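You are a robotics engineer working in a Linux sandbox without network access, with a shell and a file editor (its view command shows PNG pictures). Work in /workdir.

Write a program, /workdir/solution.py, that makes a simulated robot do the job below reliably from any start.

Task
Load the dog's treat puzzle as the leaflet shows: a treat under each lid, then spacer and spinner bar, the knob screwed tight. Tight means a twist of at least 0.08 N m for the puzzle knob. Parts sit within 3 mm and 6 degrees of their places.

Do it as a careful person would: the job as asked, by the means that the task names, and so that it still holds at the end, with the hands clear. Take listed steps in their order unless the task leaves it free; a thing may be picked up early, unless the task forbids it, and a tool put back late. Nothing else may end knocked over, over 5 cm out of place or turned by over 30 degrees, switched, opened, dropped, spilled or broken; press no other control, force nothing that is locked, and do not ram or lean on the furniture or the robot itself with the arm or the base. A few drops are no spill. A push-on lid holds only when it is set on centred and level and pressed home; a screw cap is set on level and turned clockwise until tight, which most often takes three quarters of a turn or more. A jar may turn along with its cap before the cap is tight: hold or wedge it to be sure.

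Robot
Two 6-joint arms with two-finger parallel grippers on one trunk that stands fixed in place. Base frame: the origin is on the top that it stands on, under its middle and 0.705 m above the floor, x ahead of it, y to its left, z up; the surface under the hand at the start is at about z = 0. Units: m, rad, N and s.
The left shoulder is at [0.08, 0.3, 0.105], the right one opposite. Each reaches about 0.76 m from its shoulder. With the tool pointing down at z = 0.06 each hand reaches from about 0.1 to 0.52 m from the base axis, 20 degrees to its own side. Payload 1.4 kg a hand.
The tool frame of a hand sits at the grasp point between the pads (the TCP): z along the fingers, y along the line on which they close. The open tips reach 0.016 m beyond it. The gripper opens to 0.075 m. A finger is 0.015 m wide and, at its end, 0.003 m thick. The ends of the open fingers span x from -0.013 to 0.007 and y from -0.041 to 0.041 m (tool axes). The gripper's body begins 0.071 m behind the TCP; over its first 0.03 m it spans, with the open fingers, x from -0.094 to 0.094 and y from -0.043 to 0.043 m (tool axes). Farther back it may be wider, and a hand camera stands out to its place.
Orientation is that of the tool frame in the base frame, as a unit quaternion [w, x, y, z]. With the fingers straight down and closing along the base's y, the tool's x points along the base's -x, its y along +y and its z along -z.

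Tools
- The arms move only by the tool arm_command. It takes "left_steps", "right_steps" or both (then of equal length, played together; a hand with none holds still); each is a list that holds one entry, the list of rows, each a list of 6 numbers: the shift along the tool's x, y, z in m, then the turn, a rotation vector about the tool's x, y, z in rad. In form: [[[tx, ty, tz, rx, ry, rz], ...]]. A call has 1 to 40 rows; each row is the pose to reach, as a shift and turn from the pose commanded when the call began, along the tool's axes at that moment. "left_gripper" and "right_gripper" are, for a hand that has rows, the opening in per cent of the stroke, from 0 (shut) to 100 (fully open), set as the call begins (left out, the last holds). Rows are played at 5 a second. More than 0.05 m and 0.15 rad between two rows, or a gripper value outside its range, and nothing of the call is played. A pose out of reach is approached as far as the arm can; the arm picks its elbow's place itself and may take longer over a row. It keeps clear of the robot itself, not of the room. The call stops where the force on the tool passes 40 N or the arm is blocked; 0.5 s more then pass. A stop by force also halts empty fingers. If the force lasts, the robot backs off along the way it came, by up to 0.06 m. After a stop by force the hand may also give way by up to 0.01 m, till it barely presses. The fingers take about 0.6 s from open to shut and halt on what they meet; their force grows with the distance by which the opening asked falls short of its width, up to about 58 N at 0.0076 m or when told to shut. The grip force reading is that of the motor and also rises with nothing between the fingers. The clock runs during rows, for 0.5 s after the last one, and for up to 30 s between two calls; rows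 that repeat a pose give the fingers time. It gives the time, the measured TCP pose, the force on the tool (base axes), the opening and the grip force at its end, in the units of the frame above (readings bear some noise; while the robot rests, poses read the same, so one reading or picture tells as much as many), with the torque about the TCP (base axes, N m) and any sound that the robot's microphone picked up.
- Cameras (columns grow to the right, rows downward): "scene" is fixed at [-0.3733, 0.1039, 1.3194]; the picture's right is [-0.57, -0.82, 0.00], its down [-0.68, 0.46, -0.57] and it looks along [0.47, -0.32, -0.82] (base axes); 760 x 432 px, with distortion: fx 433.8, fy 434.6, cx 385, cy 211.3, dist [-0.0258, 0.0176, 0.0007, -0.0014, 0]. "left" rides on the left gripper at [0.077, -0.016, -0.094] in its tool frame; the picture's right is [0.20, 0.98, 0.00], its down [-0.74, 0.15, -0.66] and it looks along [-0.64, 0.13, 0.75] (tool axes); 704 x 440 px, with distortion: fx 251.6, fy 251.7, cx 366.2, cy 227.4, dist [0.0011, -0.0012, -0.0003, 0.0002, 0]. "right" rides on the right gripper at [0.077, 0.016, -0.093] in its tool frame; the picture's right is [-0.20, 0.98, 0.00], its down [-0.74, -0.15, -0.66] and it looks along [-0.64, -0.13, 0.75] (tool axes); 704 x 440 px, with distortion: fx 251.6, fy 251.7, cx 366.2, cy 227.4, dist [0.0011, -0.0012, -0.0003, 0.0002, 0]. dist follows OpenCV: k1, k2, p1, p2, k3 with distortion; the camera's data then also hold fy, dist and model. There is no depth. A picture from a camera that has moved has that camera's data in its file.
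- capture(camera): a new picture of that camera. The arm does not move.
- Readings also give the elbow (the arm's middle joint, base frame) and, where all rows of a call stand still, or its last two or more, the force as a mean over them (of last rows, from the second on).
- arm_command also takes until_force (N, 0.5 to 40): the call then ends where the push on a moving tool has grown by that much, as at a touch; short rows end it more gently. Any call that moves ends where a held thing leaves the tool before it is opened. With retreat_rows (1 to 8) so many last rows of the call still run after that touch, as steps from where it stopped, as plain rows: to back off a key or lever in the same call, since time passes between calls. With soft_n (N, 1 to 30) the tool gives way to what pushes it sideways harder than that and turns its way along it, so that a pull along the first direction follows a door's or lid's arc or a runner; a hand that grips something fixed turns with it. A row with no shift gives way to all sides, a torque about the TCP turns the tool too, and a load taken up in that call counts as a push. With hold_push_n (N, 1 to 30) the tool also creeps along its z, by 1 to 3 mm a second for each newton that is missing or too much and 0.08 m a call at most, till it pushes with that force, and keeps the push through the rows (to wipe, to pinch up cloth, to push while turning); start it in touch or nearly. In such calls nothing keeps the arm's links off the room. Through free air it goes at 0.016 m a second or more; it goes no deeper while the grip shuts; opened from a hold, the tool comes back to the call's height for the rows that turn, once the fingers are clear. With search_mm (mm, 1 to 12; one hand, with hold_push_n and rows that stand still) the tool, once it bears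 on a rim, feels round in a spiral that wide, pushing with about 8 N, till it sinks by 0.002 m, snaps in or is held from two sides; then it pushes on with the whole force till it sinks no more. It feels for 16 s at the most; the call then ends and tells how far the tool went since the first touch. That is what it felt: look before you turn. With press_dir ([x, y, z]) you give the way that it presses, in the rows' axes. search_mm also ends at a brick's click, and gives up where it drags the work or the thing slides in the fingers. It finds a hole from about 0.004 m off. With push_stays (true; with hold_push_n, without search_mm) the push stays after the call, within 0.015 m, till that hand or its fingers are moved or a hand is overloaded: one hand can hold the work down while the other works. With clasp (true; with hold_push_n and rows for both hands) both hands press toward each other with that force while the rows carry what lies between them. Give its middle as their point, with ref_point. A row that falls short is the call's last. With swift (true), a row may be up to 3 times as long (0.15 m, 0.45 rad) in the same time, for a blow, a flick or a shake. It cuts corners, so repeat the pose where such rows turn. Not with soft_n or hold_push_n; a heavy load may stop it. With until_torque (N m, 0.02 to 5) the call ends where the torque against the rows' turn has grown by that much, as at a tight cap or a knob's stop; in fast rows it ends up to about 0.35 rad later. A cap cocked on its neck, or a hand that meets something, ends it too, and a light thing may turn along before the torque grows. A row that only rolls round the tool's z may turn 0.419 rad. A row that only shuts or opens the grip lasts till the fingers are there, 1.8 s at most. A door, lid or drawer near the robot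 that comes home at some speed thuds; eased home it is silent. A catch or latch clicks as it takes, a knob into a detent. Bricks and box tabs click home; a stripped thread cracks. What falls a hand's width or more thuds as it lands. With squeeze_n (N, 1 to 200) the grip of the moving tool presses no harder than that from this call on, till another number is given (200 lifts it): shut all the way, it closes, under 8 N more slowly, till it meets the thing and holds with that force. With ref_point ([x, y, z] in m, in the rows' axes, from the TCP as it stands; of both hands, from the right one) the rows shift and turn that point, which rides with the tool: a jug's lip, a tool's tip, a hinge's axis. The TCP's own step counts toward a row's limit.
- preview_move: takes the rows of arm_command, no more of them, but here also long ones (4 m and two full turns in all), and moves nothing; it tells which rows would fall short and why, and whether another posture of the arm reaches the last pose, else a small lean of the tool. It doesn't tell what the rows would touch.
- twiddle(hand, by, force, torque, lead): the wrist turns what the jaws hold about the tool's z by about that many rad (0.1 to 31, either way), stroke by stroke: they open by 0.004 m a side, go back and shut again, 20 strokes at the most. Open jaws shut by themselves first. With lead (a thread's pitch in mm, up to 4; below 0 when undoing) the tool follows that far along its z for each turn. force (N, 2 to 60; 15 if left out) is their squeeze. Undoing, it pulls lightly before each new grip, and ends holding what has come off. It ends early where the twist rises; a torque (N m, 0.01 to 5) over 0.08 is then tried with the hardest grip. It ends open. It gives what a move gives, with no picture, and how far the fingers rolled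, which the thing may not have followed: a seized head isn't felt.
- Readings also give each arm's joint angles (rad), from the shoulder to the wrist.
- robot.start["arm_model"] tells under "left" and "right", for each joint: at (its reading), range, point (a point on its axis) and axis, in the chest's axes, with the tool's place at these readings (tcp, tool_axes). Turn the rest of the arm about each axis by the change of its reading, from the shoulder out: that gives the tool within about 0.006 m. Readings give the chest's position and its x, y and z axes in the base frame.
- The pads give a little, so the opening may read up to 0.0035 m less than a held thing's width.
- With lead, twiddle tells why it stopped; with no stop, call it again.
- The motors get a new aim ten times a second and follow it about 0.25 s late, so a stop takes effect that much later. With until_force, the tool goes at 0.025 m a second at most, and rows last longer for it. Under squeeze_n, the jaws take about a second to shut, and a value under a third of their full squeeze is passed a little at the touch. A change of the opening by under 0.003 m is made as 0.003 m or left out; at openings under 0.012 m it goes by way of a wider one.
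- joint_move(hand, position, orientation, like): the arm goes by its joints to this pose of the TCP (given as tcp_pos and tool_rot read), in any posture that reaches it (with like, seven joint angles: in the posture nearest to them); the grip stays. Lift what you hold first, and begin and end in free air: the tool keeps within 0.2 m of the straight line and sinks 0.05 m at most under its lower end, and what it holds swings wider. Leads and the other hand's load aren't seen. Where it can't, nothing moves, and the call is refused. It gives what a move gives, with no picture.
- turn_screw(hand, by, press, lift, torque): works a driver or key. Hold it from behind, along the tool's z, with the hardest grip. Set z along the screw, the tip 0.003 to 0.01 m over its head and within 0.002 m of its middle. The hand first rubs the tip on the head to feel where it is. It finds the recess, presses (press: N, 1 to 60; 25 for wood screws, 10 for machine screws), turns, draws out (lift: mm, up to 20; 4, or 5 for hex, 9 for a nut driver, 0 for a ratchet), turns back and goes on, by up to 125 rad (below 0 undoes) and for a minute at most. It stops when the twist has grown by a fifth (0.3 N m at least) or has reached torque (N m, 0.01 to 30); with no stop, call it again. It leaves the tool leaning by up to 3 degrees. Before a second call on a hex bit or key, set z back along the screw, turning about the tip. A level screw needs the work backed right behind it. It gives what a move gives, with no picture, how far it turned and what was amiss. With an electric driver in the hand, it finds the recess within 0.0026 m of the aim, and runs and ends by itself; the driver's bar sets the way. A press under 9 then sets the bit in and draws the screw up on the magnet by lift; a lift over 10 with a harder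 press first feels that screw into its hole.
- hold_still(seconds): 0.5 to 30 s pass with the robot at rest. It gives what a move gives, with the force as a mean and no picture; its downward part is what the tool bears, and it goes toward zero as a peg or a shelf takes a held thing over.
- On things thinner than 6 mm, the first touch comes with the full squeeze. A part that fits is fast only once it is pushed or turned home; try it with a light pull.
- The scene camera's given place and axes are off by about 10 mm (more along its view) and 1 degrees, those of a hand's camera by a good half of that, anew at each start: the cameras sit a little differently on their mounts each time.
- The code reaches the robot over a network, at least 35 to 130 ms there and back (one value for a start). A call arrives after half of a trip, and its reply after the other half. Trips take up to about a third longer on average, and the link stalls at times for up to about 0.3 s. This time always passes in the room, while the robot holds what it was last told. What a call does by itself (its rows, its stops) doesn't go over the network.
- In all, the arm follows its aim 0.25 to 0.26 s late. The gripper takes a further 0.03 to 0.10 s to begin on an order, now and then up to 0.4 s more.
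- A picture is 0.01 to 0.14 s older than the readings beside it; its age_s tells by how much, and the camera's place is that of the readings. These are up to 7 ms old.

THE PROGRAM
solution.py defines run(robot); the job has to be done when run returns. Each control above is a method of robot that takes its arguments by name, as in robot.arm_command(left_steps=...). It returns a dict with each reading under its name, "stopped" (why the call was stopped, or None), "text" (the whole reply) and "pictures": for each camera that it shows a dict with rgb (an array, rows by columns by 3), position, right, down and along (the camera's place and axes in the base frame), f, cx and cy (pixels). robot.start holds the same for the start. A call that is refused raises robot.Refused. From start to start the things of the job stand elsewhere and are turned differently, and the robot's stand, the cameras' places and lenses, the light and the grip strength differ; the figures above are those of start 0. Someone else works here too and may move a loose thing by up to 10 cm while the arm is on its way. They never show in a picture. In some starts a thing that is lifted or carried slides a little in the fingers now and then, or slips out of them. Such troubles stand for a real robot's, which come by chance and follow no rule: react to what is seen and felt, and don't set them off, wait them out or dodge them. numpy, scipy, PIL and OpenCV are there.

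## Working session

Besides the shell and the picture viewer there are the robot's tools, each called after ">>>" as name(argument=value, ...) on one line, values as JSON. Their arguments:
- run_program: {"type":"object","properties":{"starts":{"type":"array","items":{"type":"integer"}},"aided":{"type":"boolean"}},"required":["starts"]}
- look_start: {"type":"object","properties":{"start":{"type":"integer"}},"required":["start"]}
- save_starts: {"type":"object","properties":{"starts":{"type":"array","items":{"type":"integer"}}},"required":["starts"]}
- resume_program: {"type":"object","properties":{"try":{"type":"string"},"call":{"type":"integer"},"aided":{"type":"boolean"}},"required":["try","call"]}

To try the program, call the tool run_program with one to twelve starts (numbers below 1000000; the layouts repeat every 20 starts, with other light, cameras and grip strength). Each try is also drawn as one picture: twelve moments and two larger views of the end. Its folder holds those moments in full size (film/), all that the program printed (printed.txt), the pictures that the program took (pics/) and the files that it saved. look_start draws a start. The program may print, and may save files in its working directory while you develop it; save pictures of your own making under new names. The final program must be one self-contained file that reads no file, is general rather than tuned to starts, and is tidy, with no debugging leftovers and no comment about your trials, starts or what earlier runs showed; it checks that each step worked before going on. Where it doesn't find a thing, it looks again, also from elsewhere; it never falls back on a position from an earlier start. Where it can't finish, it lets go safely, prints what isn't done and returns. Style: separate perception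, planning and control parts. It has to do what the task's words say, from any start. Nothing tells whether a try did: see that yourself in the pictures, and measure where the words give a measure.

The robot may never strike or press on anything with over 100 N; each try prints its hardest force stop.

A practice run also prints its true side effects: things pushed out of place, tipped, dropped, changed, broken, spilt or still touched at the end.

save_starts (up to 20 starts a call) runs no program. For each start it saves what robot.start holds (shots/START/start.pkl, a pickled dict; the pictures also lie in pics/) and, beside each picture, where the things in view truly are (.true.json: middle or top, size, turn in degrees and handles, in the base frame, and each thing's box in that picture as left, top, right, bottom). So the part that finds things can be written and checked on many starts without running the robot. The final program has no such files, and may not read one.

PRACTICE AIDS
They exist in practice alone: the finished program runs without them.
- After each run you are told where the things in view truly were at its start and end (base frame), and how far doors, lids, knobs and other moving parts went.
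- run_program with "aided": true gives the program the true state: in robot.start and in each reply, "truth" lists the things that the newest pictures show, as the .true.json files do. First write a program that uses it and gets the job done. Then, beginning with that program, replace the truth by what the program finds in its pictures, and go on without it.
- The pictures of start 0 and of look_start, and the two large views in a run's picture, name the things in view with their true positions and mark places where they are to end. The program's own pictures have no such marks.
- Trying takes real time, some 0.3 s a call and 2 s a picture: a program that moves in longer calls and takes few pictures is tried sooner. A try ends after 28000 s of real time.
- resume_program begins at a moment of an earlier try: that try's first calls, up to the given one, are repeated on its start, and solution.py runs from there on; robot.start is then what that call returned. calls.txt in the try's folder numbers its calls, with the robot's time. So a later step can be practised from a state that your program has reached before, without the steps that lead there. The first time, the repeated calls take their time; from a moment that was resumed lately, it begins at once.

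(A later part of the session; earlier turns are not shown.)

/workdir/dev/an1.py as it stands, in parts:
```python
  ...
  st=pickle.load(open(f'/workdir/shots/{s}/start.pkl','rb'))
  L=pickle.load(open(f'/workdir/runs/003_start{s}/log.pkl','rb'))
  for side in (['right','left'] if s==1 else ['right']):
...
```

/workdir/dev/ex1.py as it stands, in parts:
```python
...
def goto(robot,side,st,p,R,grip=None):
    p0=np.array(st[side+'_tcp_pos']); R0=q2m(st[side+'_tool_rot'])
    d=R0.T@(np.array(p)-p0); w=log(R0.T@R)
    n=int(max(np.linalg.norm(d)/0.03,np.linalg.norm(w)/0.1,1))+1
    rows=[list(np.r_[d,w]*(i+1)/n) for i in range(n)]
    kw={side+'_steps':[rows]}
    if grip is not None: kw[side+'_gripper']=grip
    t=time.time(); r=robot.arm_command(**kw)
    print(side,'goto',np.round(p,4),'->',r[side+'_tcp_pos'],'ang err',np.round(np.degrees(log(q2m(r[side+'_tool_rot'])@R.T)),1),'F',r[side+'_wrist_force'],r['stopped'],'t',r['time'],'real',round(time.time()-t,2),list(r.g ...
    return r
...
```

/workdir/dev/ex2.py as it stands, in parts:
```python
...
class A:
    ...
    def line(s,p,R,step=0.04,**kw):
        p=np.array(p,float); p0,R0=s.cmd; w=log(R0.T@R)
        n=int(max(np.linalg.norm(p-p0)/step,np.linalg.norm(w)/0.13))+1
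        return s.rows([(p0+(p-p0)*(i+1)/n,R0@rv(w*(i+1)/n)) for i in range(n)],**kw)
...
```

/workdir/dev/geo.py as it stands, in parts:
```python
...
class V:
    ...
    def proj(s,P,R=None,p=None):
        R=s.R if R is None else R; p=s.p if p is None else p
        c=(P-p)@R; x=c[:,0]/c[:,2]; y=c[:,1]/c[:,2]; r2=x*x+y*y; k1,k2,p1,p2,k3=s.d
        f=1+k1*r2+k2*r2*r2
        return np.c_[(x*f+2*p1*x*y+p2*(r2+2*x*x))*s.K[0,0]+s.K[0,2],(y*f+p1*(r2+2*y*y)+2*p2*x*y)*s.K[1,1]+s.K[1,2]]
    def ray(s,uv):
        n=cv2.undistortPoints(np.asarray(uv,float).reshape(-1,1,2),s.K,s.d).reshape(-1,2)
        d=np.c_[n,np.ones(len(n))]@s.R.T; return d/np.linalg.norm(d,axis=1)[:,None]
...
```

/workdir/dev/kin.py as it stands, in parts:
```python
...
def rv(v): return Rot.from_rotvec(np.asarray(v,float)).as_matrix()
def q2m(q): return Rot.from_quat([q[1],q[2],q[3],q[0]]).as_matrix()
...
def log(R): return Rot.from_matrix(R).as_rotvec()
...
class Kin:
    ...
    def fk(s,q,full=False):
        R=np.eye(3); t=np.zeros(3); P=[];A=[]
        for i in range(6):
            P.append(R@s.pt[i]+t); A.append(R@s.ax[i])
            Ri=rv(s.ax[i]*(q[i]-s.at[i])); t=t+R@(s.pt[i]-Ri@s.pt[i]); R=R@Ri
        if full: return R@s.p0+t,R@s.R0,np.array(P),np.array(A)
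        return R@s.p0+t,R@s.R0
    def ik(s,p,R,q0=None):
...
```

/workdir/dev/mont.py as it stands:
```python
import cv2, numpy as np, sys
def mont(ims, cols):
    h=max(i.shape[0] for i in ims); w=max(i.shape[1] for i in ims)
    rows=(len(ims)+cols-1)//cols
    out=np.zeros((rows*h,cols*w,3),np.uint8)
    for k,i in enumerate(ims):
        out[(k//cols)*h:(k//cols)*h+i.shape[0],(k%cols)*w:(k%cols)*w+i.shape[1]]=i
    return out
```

View /workdir/view/a.png

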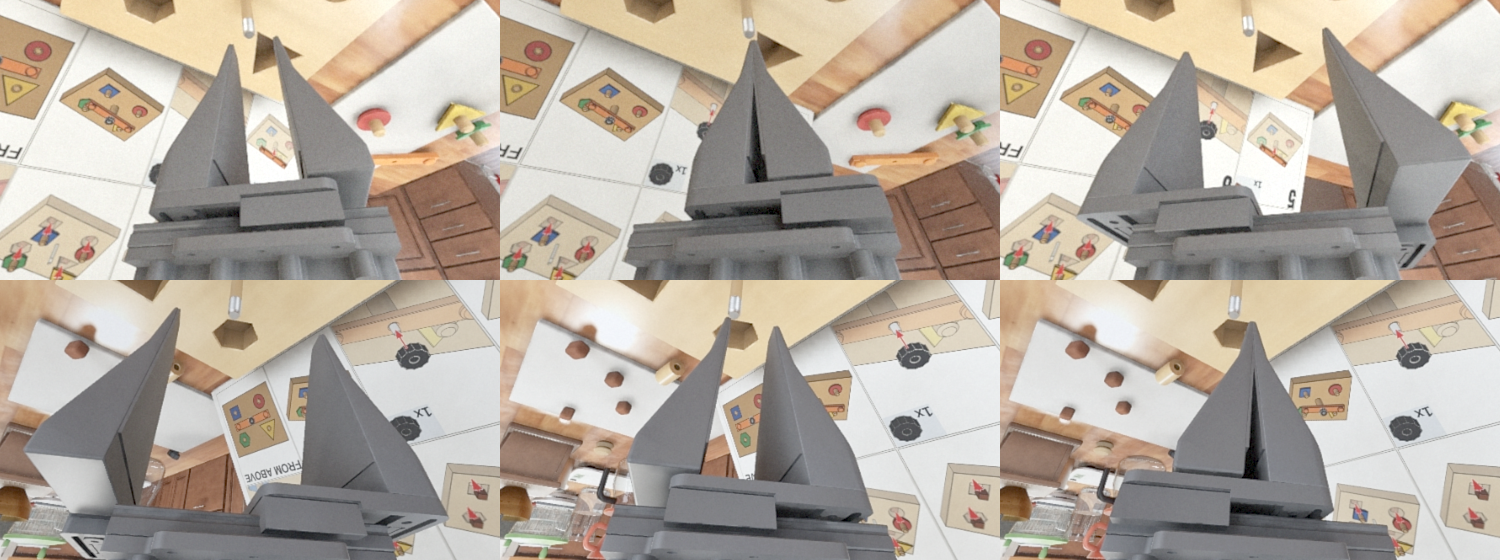

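```bash
cd /workdir; cat > dev/ba.py <<'EOF'
from geo import *
from scipy.optimize import least_squares
def poly(c,r,n,ph,m):
    a=ph+2*np.pi*np.arange(n+1)/n; V_=np.c_[np.cos(a),np.sin(a)]*r+c
    t=np.linspace(0.15,0.85,m) if m>1 else np.array([0.5])
    P=np.concatenate([V_[i]+np.outer(t,V_[i+1]-V_[i]) for i in range(n)]); T=np.repeat(np.diff(V_,axis=0),m,0); T/=np.linalg.norm(T,axis=1)[:,None]
    return P,T
G0=np.array([0.047,0.06,0.047,-0.06,-0.047,0.06,-0.047,-0.06, 0.031,0.023,0.021,0.027, 0,0,0, 0.1,0.12])
def model(g):
    Ps=[];Ts=[];S=[]
    for i,(n,ph,m) in enumerate([(3,g[12],10),(6,np.pi/6+g[13],5),(30,0,1),(4,np.pi/4+g[14],8)]):
        P,T=poly(g[2*i:2*i+2],g[8+i],n,ph,m); Ps.append(P);Ts.append(T);S+= [i]*len(P)
    P,T=poly(np.zeros(2),np.sqrt(2),4,np.pi/4,25); Ps.append(P*g[15:17]); Ts.append(-T); S+=[4]*len(P)
    P=np.concatenate(Ps);T=np.concatenate(Ts)
    return np.c_[P,np.zeros(len(P))],np.c_[T,np.zeros(len(P))],np.array(S)
def wells(v):
    L=v.lab[...,0]; r=v.rgb.astype(np.float32)+1
    top=((r[...,1]/r[...,0]>0.77)&(r[...,1]/r[...,0]<0.93)&(r[...,2]/r[...,0]<0.8)&(L>58)).astype(np.uint8)
    return top
def measure(v,P,T,R,p,rad):
    uv=v.proj(P,R,p); t=v.proj(P+T*1e-4,R,p)-uv; t/=np.linalg.norm(t,axis=1)[:,None]
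    Nw=np.cross(T,[0,0,1.]); n=np.c_[t[:,1],-t[:,0]]; n*=np.sign(((v.proj(P+Nw*1e-4,R,p)-uv)*n).sum(1))[:,None]  # toward top face
    s=np.arange(-rad-4,rad+4.01,0.5); xy=(uv[:,None]+s[None,:,None]*n[:,None]).astype(np.float32)
    c=cv2.remap(v.lab,xy[...,0],xy[...,1],cv2.INTER_LINEAR)
    g=np.linalg.norm(c[:,10:-6]-c[:,6:-10],axis=2); inn=c[:,16:]; out=c[:,:-16]
    h=np.degrees(np.arctan2(inn[...,2],inn[...,1])); like=(h>72)&(h<100)&(inn[...,0]>55)&(inn[...,2]>12)
    grey=(np.hypot(out[...,1],out[...,2])<8)&(out[...,0]<50)
    sc=g*like*~grey; k=np.clip(sc.argmax(1),1,sc.shape[1]-2); i=np.arange(len(P))
    a,b,cc=g[i,k-1],g[i,k],g[i,k+1]; off=s[8:-8][k]+0.5*np.clip(0.5*(a-cc)/np.minimum(a-2*b+cc,-1e-6),-1,1)
    ok=(sc[i,k]>6)&(uv[:,0]>8)&(uv[:,0]<696)&(uv[:,1]>6)&(uv[:,1]<400)&(((P-p)@R)[:,2]>0.02)
    return uv+off[:,None]*n,n,ok
C=np.array([0.317,-0.06,0.04])
def fit(v,g,R,p,rads):
    P,T,S=model(g); P=P+C
    for rad in rads:
        m,n,ok=measure(v,P,T,R,p,rad)
        def f(x): return np.r_[((v.proj(P[ok],rv(x[:3])@R,p+x[3:])-m[ok])*n[ok]).sum(1),x[:3]/0.1,x[3:]/0.02]
        x=least_squares(f,np.zeros(6),loss='cauchy',f_scale=max(0.5,rad/6),x_scale=[1,1,1,.2,.2,.2]).x
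        R=rv(x[:3])@R; p=p+x[3:]
    r=f(x)[:-6]; return R,p,m,n,ok,r
if __name__=='__main__':
    obs=[]
    for s in [1,2,7]:
        L=pickle.load(open(f'/workdir/runs/003_start{s}/log.pkl','rb'))
        for e in L:
            if 'pic' not in e: continue
            v=V(e['pic']); R,p,m,n,ok,r=fit(v,G0,v.R,v.p,[30,24,16,10,6,4])
            good=(abs(r)<1.5).sum()
            if good>90 and good>0.75*len(r): obs.append(dict(s=s,e=e,v=v,R=R,p=p))
    print(len(obs)); g=G0.copy()
    for it in range(4):
        H=np.zeros((15,15)); b=np.zeros(15); allr=[]
        for o in obs:
            o['R'],o['p'],m,n,ok,r=fit(o['v'],g,o['R'],o['p'],[4,3]); o['n']=(abs(r)<1).sum()
            def f(x): return ((o['v'].proj(model(g+np.r_[x[6:],0,0])[0][ok]+C,rv(x[:3])@o['R'],o['p']+x[3:6])-m[ok])*n[ok]).sum(1)
            r=f(np.zeros(21)); J=np.array([(f(np.eye(21)[i]*1e-5)-r)/1e-5 for i in range(21)]).T; w=1/(1+(r/0.5)**2)
            A=J.T@(J*w[:,None]); bb=J.T@(w*r); K=A[6:,:6]@np.linalg.inv(A[:6,:6]); H+=A[6:,6:]-K@A[:6,6:]; b+=bb[6:]-K@bb[:6]; allr+=list(r)
        g[:15]-=np.linalg.solve(H,b); print(g*1e3,np.median(np.abs(allr)))
    for o in obs:
        e=o['e']; v=o['v']; side=e['side']; Rt=q2m(e['r'][side+'_tool_rot'])
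        if o['s']==1: print(o['s'],side[0],e['name'][:4],o['n'],'rot(tool)',np.degrees(Rt.T@log(o['R']@v.R.T)),'world',np.degrees(log(o['R']@v.R.T)),'dp',(o['p']-v.p)*1e3)
    pickle.dump([dict(s=o['s'],side=o['e']['side'],name=o['e']['name'],r=o['e']['r'],cmd=o['e']['cmd'],R=o['R'],p=o['p'],R0=o['v'].R,p0=o['v'].p,n=o['n'],pic=o['e']['pic']) for o in obs],open('/workdir/dev/obs.pkl','wb'))
EOF
cd dev; time python3 ba.py
```

```text
26
[ 46.37  60.56  49.   -61.37 -47.95  60.88 -47.83 -61.08  31.7   22.9   21.02  26.81  -5.59   2.28   0.79 100.   120.  ] 0.39383105049348244
[ 45.58  61.06  49.51 -61.86 -48.94  61.48 -48.89 -61.73  32.09  22.81  21.01  26.7   -4.15   0.8    0.73 100.   120.  ] 0.2986371381851294
[ 44.89  61.56  49.44 -61.92 -49.85  61.79 -49.79 -61.81  32.33  22.8   21.    26.65  -1.86   3.25   0.77 100.   120.  ] 0.2474160223964291
[ 44.62  61.78  49.43 -61.9  -50.16  61.83 -50.05 -61.82  32.41  22.8   21.    26.62  -0.38   3.51   1.34 100.   120.  ] 0.17635363596508002
1 r pic 164 rot(tool) [ 0.5  -0.61 -0.35] world [ 0.02 -0.81  0.29] dp [-4.48 -4.25  5.86]
1 r pic 151 rot(tool) [ 1.41 -0.26 -0.2 ] world [ 0.06 -1.44  0.14] dp [-1.42 -3.07  5.92]
1 r pic 170 rot(tool) [ 0.52 -0.7  -0.52] world [-0.02 -0.96  0.32] dp [-5.82 -4.52  5.01]
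1 r pic 212 rot(tool) [ 0.59 -0.47 -0.43] world [-0.19 -0.81  0.24] dp [-6.8  -4.16  4.52]
1 r pic 168 rot(tool) [ 0.48 -0.67 -0.49] world [ 0.08 -0.85  0.44] dp [-4.03 -4.74  6.1 ]
1 r fric 163 rot(tool) [ 0.43 -0.55 -0.55] world [-0.03 -0.73  0.51] dp [-5.45 -4.17  5.72]
1 l pic 161 rot(tool) [-2.15  1.14  3.35] world [ 2.22 -1.17 -3.29] dp [3.96 2.01 4.31]
1 l pic 214 rot(tool) [-2.49  0.02  3.38] world [ 2.86 -2.38 -1.94] dp [ 2.86  3.68 -3.46]
1 l pic 138 rot(tool) [-1.84  1.24  3.37] world [ 2.48 -1.31 -2.9 ] dp [3.3  2.23 2.56]
1 l fric 134 rot(tool) [-1.83  1.22  3.3 ] world [ 2.63 -1.22 -2.71] dp [4.85 3.81 1.99]
real	0m8.887s
user	0m8.417s
sys	0m0.438s
```

```bash
cd /workdir/dev; sed -i 's/^G0=.*/G0=np.array([0.0445,0.062,0.0495,-0.062,-0.05,0.062,-0.05,-0.062, 0.0324,0.0228,0.021,0.0266, 0,0,0, 0.1,0.12])/' ba.py; sed -i "s/for it in range(4)/for it in range(6)/; s/if o\['s'\]==1: print/if o['s']==2: print/" ba.py;  python3 ba.py
```

```text
86
[ 44.57  61.93  49.48 -61.91 -50.12  61.89 -50.1  -61.85  32.57  22.81  21.02  26.62   0.63   0.13   0.01 100.   120.  ] 0.17469510692624368
[ 44.58  61.93  49.47 -61.88 -50.16  61.87 -50.14 -61.81  32.62  22.82  21.03  26.63   0.68   0.11   0.21 100.   120.  ] 0.15348679188131586
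[ 44.58  61.93  49.47 -61.87 -50.17  61.86 -50.16 -61.8   32.63  22.82  21.03  26.64   0.73   0.08   0.15 100.   120.  ] 0.15303726916626895
[ 44.58  61.93  49.47 -61.87 -50.17  61.86 -50.16 -61.8   32.63  22.82  21.03  26.64   0.71  -0.08   0.2  100.   120.  ] 0.1526442644234048
[ 44.59  61.93  49.47 -61.86 -50.17  61.87 -50.17 -61.79  32.63  22.82  21.03  26.64   0.7    0.04   0.17 100.   120.  ] 0.15260967516892932
[ 44.58  61.94  49.47 -61.86 -50.17  61.87 -50.17 -61.79  32.63  22.82  21.03  26.64   0.77   0.13   0.11 100.   120.  ] 0.15188392277869328
2 r pic 176 rot(tool) [1.91 1.04 1.93] world [-1.95 -0.38 -2.12] dp [-8.05 -5.81  5.42]
2 r pic 166 rot(tool) [1.26 1.98 1.98] world [-2.03 -0.91 -2.11] dp [ -3.68 -10.46   7.87]
2 r pic 181 rot(tool) [ 1.93 -0.23  1.49] world [-1.86 -0.33 -1.55] dp [-10.43   1.45   2.67]
2 r pic 187 rot(tool) [1.79 1.09 1.76] world [-1.55  0.06 -2.25] dp [-8.53 -6.43  2.4 ]
2 r pic 168 rot(tool) [1.9  0.89 1.72] world [-1.96 -0.62 -1.78] dp [-7.52 -5.94  6.7 ]
2 r pic 189 rot(tool) [0.16 2.61 2.04] world [-2.27 -1.33 -2.02] dp [  3.15 -10.68  10.36]
2 r pic 161 rot(tool) [ 1.34 -1.32  1.43] world [-1.83 -0.46 -1.41] dp [-7.45  6.99  1.62]
2 r pic 201 rot(tool) [2.01 0.81 1.75] world [-1.6  -0.36 -2.25] dp [-7.74 -7.21  1.51]
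2 r pic 190 rot(tool) [0.89 1.87 1.6 ] world [-1.37  0.58 -2.14] dp [-7.28 -9.93  2.35]
2 r pic 177 rot(tool) [1.72 1.11 1.84] world [-1.86 -0.23 -2.02] dp [-7.6  -6.06  5.34]
2 r fric 192 rot(tool) [1.82 1.14 1.66] world [-2.1  -0.34 -1.68] dp [-7.87 -4.72  6.3 ]
2 r fric 166 rot(tool) [1.79 1.14 1.77] world [-1.82 -0.2  -2.07] dp [-8.52 -5.53  4.15]
2 r fric 185 rot(tool) [1.91 1.15 1.67] world [-2.17 -0.41 -1.7 ] dp [-8.09 -4.86  6.38]
2 r g30 191 rot(tool) [1.72 1.16 1.66] world [-2.04 -0.26 -1.68] dp [-7.81 -5.28  6.37]
2 r g0 190 rot(tool) [1.72 1.2  1.71] world [-2.08 -0.23 -1.72] dp [-7.7  -5.21  6.4 ]
2 r pre 176 rot(tool) [1.93 1.   1.85] world [-2.1  -0.57 -1.85] dp [-7.03 -6.52  6.11]
2 r touc 172 rot(tool) [2.  0.9 1.9] world [-2.07 -0.69 -1.91] dp [-7.13 -6.34  5.73]
2 l pic 143 rot(tool) [ 0.41  2.35 -0.28] world [1.62 1.77 0.2 ] dp [7.31 7.29 3.7 ]
2 l pic 179 rot(tool) [-0.43  2.38  0.14] world [ 1.07  2.14 -0.39] dp [ 1.95 10.11  2.47]
2 l pic 139 rot(tool) [ 1.05  2.2  -0.17] world [2.23 0.95 0.28] dp [7.28 0.79 3.43]
2 l pic 161 rot(tool) [0.57 2.53 0.3 ] world [ 1.84  1.8  -0.47] dp [5.81 5.48 3.9 ]
2 l pic 173 rot(tool) [ 0.62  2.02 -0.12] world [1.3  1.67 0.1 ] dp [7.27 4.29 3.91]
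2 l pic 178 rot(tool) [-0.93  1.96  0.01] world [0.22 2.16 0.02] dp [-2.    9.55  4.3 ]
2 l pic 169 rot(tool) [ 1.46  1.03 -0.4 ] world [1.72 0.5  0.39] dp [ 6.26 -4.26  1.17]
2 l pic 150 rot(tool) [0.86 2.24 0.04] world [ 1.37  1.95 -0.29] dp [6.34 5.99 4.75]
2 l pic 206 rot(tool) [-0.42  2.69  0.24] world [ 1.87  1.92 -0.53] dp [ 5.37 10.75  1.49]
2 l pic 156 rot(tool) [ 0.54  2.34 -0.01] world [ 1.59  1.8  -0.1 ] dp [6.22 5.97 3.78]
2 l fric 150 rot(tool) [ 0.51  2.24 -0.23] world [1.57 1.69 0.05] dp [6.96 5.52 3.61]
2 l fric 142 rot(tool) [ 0.63  2.65 -0.03] world [ 1.72  2.11 -0.01] dp [7.85 7.53 3.03]
2 l fric 155 rot(tool) [ 0.49  2.34 -0.19] world [ 1.68  1.71 -0.01] dp [6.76 5.2  3.34]
2 l g30 152 rot(tool) [ 0.52  2.33 -0.15] world [ 1.65  1.73 -0.05] dp [6.92 5.44 3.35]
2 l g0 145 rot(tool) [ 0.57  2.35 -0.13] world [ 1.64  1.78 -0.07] dp [6.89 5.35 3.58]
```

```bash
cd /workdir/dev; cat > an2.py <<'EOF'
from geo import *
from scipy.optimize import least_squares
obs=pickle.load(open('obs.pkl','rb'))
for s in [1,2,7]:
  st=pickle.load(open(f'/workdir/shots/{s}/start.pkl','rb'))
  for side in ['right','left']:
    k=Kin(st,side); O=[o for o in obs if o['s']==s and o['side']==side]
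    for o in O:
        q=np.array(o['r'][side+'_joint angles'])[k.J]; o['q']=q
        o['lag']=k.ik(*o['cmd'],q)[0]-q
        p,R,P,A=k.fk(q,True); o['P']=P;o['A']=A;o['Rt']=R;o['pt']=p
    for mode in [0,1]:
        def f(x):
            r=[]
            for o in O:
                dq=x[:6]+mode*x[12:18]*np.tanh(o['lag']/0.004)
                w=dq@o['A']+o['Rt']@x[6:9]; dp=(np.cross(o['A'],o['p0']-o['P'])*dq[:,None]).sum(0)+o['Rt']@x[9:12]
                r+=[(log(o['R']@o['R0'].T)-w)/0.002,(o['p']-o['p0']-dp)/0.0004]
            return np.concatenate(r+[x[:6]/0.03,x[6:9]/0.01,x[9:12]/0.005,x[12:]/0.01])
        x=least_squares(f,np.zeros(18)).x; r=f(x)[:-18].reshape(-1,6)
        print(s,side[0],len(O),'dq',np.degrees(x[:6]),'mrot',np.degrees(x[6:9]),'mt',x[9:12]*1e3,('bl',np.degrees(x[12:])) if mode else '','rms',np.degrees(r[:,:3].std(0)*0.002),r[:,3:].std(0)*0.4)
EOF
python3 an2.py
```

```text
1 r 17 dq [ 0.97 -0.95  0.84 -1.22  0.45  0.38] mrot [0.38 0.6  0.1 ] mt [ 5.42 -2.84 -7.08]  rms [0.16 0.14 0.17] [0.75 0.66 0.92]
1 r 17 dq [ 0.94 -0.93  0.75 -1.13  0.51  0.33] mrot [0.32 0.59 0.09] mt [ 5.53 -2.58 -6.68] ('bl', array([-0.  ,  0.03, -0.07, -0.11,  0.01, -0.08])) rms [0.16 0.14 0.16] [0.76 0.65 0.8 ]
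1 l 15 dq [ 0.67  1.56 -1.17  0.8   2.69 -2.44] mrot [ 0.41 -0.11  0.17] mt [ 1.63 -1.16 -7.05]  rms [0.13 0.09 0.17] [1.4  0.89 1.11]
1 l 15 dq [ 0.67  1.66 -1.21  0.69  2.69 -2.34] mrot [ 0.42 -0.08  0.23] mt [ 1.74 -0.66 -7.83] ('bl', array([-0.3 , -0.06,  0.16,  0.07, -0.05, -0.11])) rms [0.14 0.1  0.1 ] [0.76 0.47 0.67]
2 r 17 dq [ 0.34  0.43 -0.42  0.68  2.04  1.76] mrot [-0.15  0.37  0.32] mt [ 9.9  -1.17 -6.1 ]  rms [0.08 0.1  0.18] [0.53 0.81 0.47]
2 r 17 dq [ 0.34  0.4  -0.19  0.45  2.04  1.76] mrot [-0.16  0.41  0.3 ] mt [ 9.64 -1.18 -7.02] ('bl', array([-0.23, -0.04,  0.06,  0.01, -0.01, -0.04])) rms [0.07 0.11 0.08] [0.37 0.39 0.29]
2 l 15 dq [-0.21  0.49 -0.25  1.09 -0.56 -0.36] mrot [-0.01  1.07 -0.21] mt [-1.59  7.85 -3.64]  rms [0.16 0.11 0.18] [0.65 0.6  0.47]
2 l 15 dq [-0.22  0.49 -0.1   0.94 -0.56 -0.32] mrot [-0.    1.09 -0.19] mt [-1.61  8.08 -4.25] ('bl', array([-0.15, -0.06, -0.08, -0.07, -0.06, -0.11])) rms [0.13 0.11 0.11] [0.37 0.33 0.48]
7 r 7 dq [-0.35  1.01 -1.27  2.15  1.61  2.07] mrot [ 0.01 -0.11  0.33] mt [ 8.86 -0.49 -5.41]  rms [0.09 0.15 0.2 ] [0.73 1.56 0.95]
7 r 7 dq [-0.29  0.98 -1.45  2.22  1.46  2.14] mrot [0.04 0.02 0.32] mt [ 8.72 -1.03 -4.84] ('bl', array([-0.26,  0.09,  0.34,  0.16, -0.29,  0.03])) rms [0.09 0.11 0.2 ] [0.6  1.11 0.45]
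7 l 15 dq [ 0.84  1.97 -1.1   1.11  3.13 -4.79] mrot [-0.91  0.31  0.42] mt [ -3.78   0.94 -11.35]  rms [0.12 0.15 0.17] [1.48 0.97 1.36]
7 l 15 dq [ 0.8   1.93 -0.87  0.84  3.09 -4.73] mrot [-0.91  0.35  0.44] mt [ -4.07   1.35 -12.42] ('bl', array([-0.33, -0.13,  0.08,  0.04, -0.11, -0.08])) rms [0.11 0.12 0.19] [0.69 0.54 0.9 ]
```

```bash
cd /workdir/dev; cat > an3.py <<'EOF'
from geo import *
obs=pickle.load(open('obs.pkl','rb'))
C=np.array([0.317,-0.06,0.04])
ims=[]
def slab(o,c,zs,w=0.015,res=0.00015):
    v=V(o['pic']); d=(c-o['p']); d[2]=0; d/=np.linalg.norm(d); e=np.cross(d,[0,0,1])
    zz=np.arange(zs[1],zs[0],-res); ww=np.arange(-w,w,res); Z,W=np.meshgrid(zz,ww,indexing='ij')
    uv=v.proj(c+W.reshape(-1,1)*e+Z.reshape(-1,1)*[0,0,1],o['R'],o['p']).astype(np.float32).reshape(*Z.shape,2)
    im=cv2.remap(v.rgb,uv[...,0],uv[...,1],cv2.INTER_CUBIC)[...,::-1].copy()
    for z in np.arange(-0.05,0.08,0.005):
        y=int(round((zs[1]-z)/res)); cv2.line(im,(0,y),(20,y),(255,0,0),1); cv2.putText(im,f'{z*1e3:.0f}',(22,y+4),0,0.35,(255,0,0),1)
    for x in [-0.004,0.004]: cv2.line(im,(int((x+w)/res),0),(int((x+w)/res),30),(0,0,255),1)
    return im
sel=[o for o in obs if o['s']==2]
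for i in [0,4,5,6,10,18,22]:
    ims.append(slab(sel[i],C,(-0.01,0.07)))
    # corner of the box and corner of the square well
for i,c in [(15,[-0.1,0.1,0]),(15,[-0.1,0.0,0]),(16,[-0.1,0.05,0]),(10,[-0.05+0.018,-0.062+0.018,0]),(4,[-0.05+0.018,-0.062+0.018,0])]:
    ims.append(slab(sel[i],C+c,(-0.05,0.01)))
cv2.imwrite('../view/a.png',mont(ims,7))
EOF
python3 an3.py
python3 - <<'EOF'
import sys; sys.path.insert(0,'/workdir/dev')
from geo import *
L=pickle.load(open('/workdir/runs/003_start2/log.pkl','rb'))
P=[e for e in L if 'pic' in e]
ims=[]
for i in [13,14]:
    im=P[i]['pic']['rgb'][160:440,130:660,::-1].astype(np.float32); im=cv2.resize(np.clip(255*(im/255)**0.6,0,255).astype(np.uint8),None,fx=2.5,fy=2.5,interpolation=cv2.INTER_CUBIC)
    for x in range(150,660,50): cv2.putText(im,str(x),(int((x-130+.5)*2.5),12),0,.4,(255,0,0)); cv2.line(im,(int((x-130+.5)*2.5),0),(int((x-130+.5)*2.5),700),(255,200,0))
    for y in range(200,440,50): cv2.putText(im,str(y),(0,int((y-160+.5)*2.5)),0,.4,(255,0,0)); cv2.line(im,(0,int((y-160+.5)*2.5)),(1400,int((y-160+.5)*2.5)),(255,200,0))
    ims.append(im)
cv2.imwrite('/workdir/view/b.png',mont(ims,1))
EOF
```

```text
(no output)
```

View /workdir/view/a.png

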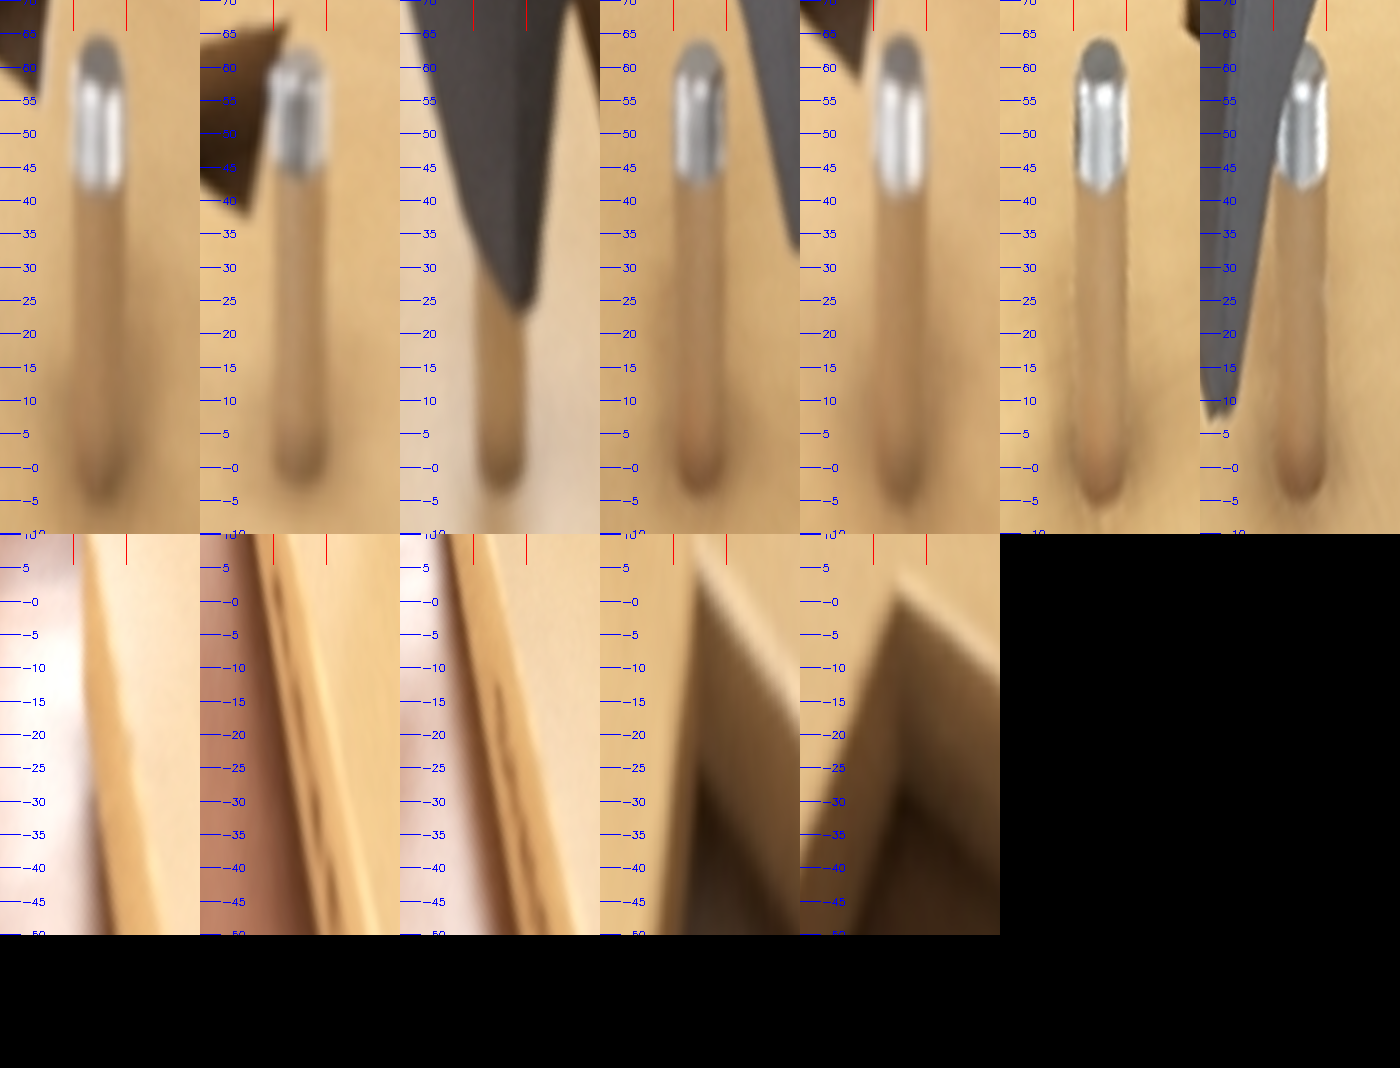

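View /workdir/view/b.png

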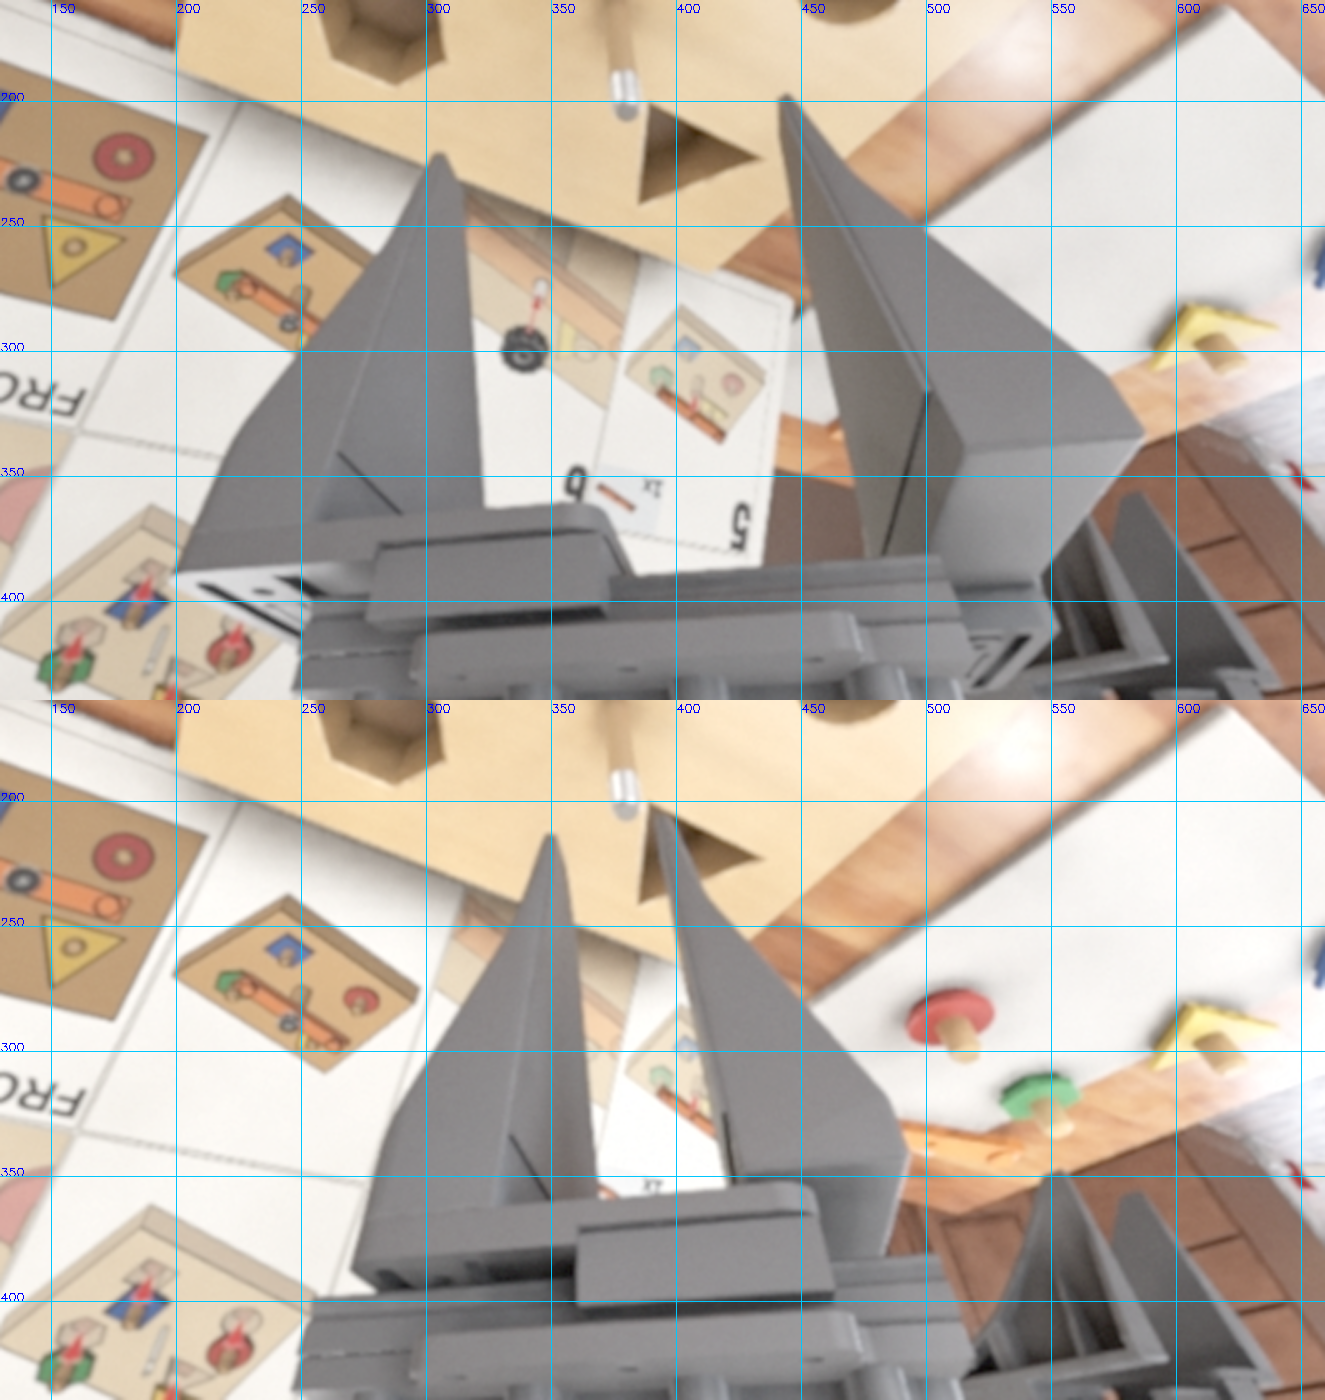

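```bash
cd /workdir/dev; cat > an4.py <<'EOF'
from geo import *
from scipy.optimize import least_squares
L=pickle.load(open('/workdir/runs/003_start2/log.pkl','rb'))
P=[e for e in L if 'pic' in e]
def tv(pic,r,side):
    v=V(pic); Rt=q2m(r[side+'_tool_rot']); v.p=Rt.T@(v.p-r[side+'_tcp_pos']); v.R=Rt.T@v.R; v.w=r[side+'_gripper_width']; return v
a=tv(P[13]['pic'],P[13]['r'],'right'); b=tv(P[14]['pic'],P[14]['r'],'right')
print(a.p,a.R)
for v in (a,b): v.p=v.p+np.array([9.6,-1.2,-3])*1e-3; v.R=rv(np.radians([-.16,.41,.3]))@v.R
pts=dict(tip=(1,(444,198),(395,204)),kink=(1,(472,230),(415,243)),A=(1,(573,310),(484,320)),B=(1,(587,333),(493,343)),I=(1,(516,340),(422,351)),pad=(1,(501,316),(418,326)),
 tipL=(-1,(305,221),(350,213)),F1=(-1,(314,238),(357,231)),padL=(-1,(264,340),(333,333)),AL=(-1,(223,337),(287,326)),BL=(-1,(200,389),(270,386)),rack=(-1,(366,361),(450,353)))
for n,(sg,ua,ub) in pts.items():
    f=lambda x: np.r_[a.proj(np.array([[x[0],sg*(x[1]+a.w/2),x[2]]]))[0]-ua,b.proj(np.array([[x[0],sg*(x[1]+b.w/2),x[2]]]))[0]-ub]
    r=least_squares(f,[0,0,0]); print(n,r.x*1e3,r.fun)
for sg,u,v in [(1,(442,220),a),(1,(476,383),a),(-1,(323,362),a),(-1,(314,238),a),(-1,(369,357),b),(1,(501,316),a),(1,(483,380),a),(1,(444,200),a)]:
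    d=v.ray([u])[0]; print(u,(v.p+d*(sg*v.w/2-v.p[1])/d[1])*1e3)
for u in [(385,390),(500,383),(250,400),(550,410)]:
    d=a.ray([u])[0]; print(u,(a.p+d*(-0.071-a.p[2])/d[2])*1e3)
EOF
python3 an4.py
```

```text
[ 0.08  0.02 -0.09] [[-0.2  -0.74 -0.64]
 [ 0.98 -0.15 -0.14]
 [ 0.   -0.66  0.75]]
tip [ 4.79  2.63 16.64] [-0.17 -1.03  0.18  1.06]
kink [  2.26   9.19 -10.56] [ 0.33  2.26 -0.34 -2.33]
A [  5.91  25.36 -54.46] [ 0.05  0.49 -0.05 -0.51]
B [  4.03  25.94 -60.98] [ 0.07  0.79 -0.07 -0.82]
I [  9.7    4.29 -63.68] [ 0.12  1.32 -0.12 -1.39]
pad [  6.34   4.31 -54.3 ] [ 0.08  0.78 -0.08 -0.82]
tipL [ 6.61  0.14 13.87] [-0.01 -0.08  0.01  0.07]
F1 [-6.24 -0.78 12.96] [ 0.    0.02 -0.   -0.02]
padL [  5.95   3.   -53.67] [ 0.02  0.19 -0.02 -0.18]
AL [  7.17  20.47 -50.59] [-0.21 -1.91  0.2   1.84]
BL [  1.5   24.9  -67.14] [ 0.1   1.31 -0.1  -1.26]
rack [  4.42 -34.84 -63.27] [-0.02 -0.26  0.02  0.24]
(442, 220) [-5.3  37.45  9.86]
(476, 383) [-49.5   37.45 -55.47]
(323, 362) [-47.77 -37.45 -41.04]
(314, 238) [ -7.64 -37.45  14.62]
(369, 357) [-42.62 -11.15 -42.79]
(501, 316) [ 19.69  37.45 -61.05]
(483, 380) [-31.27  37.45 -60.07]
(444, 200) [11.93 37.45  4.38]
(385, 390) [  1.66   2.67 -71.  ]
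(500, 383) [  0.79  35.73 -71.  ]
(250, 400) [  1.08 -42.09 -71.  ]
(550, 410) [-31.16  56.6  -71.  ]
```

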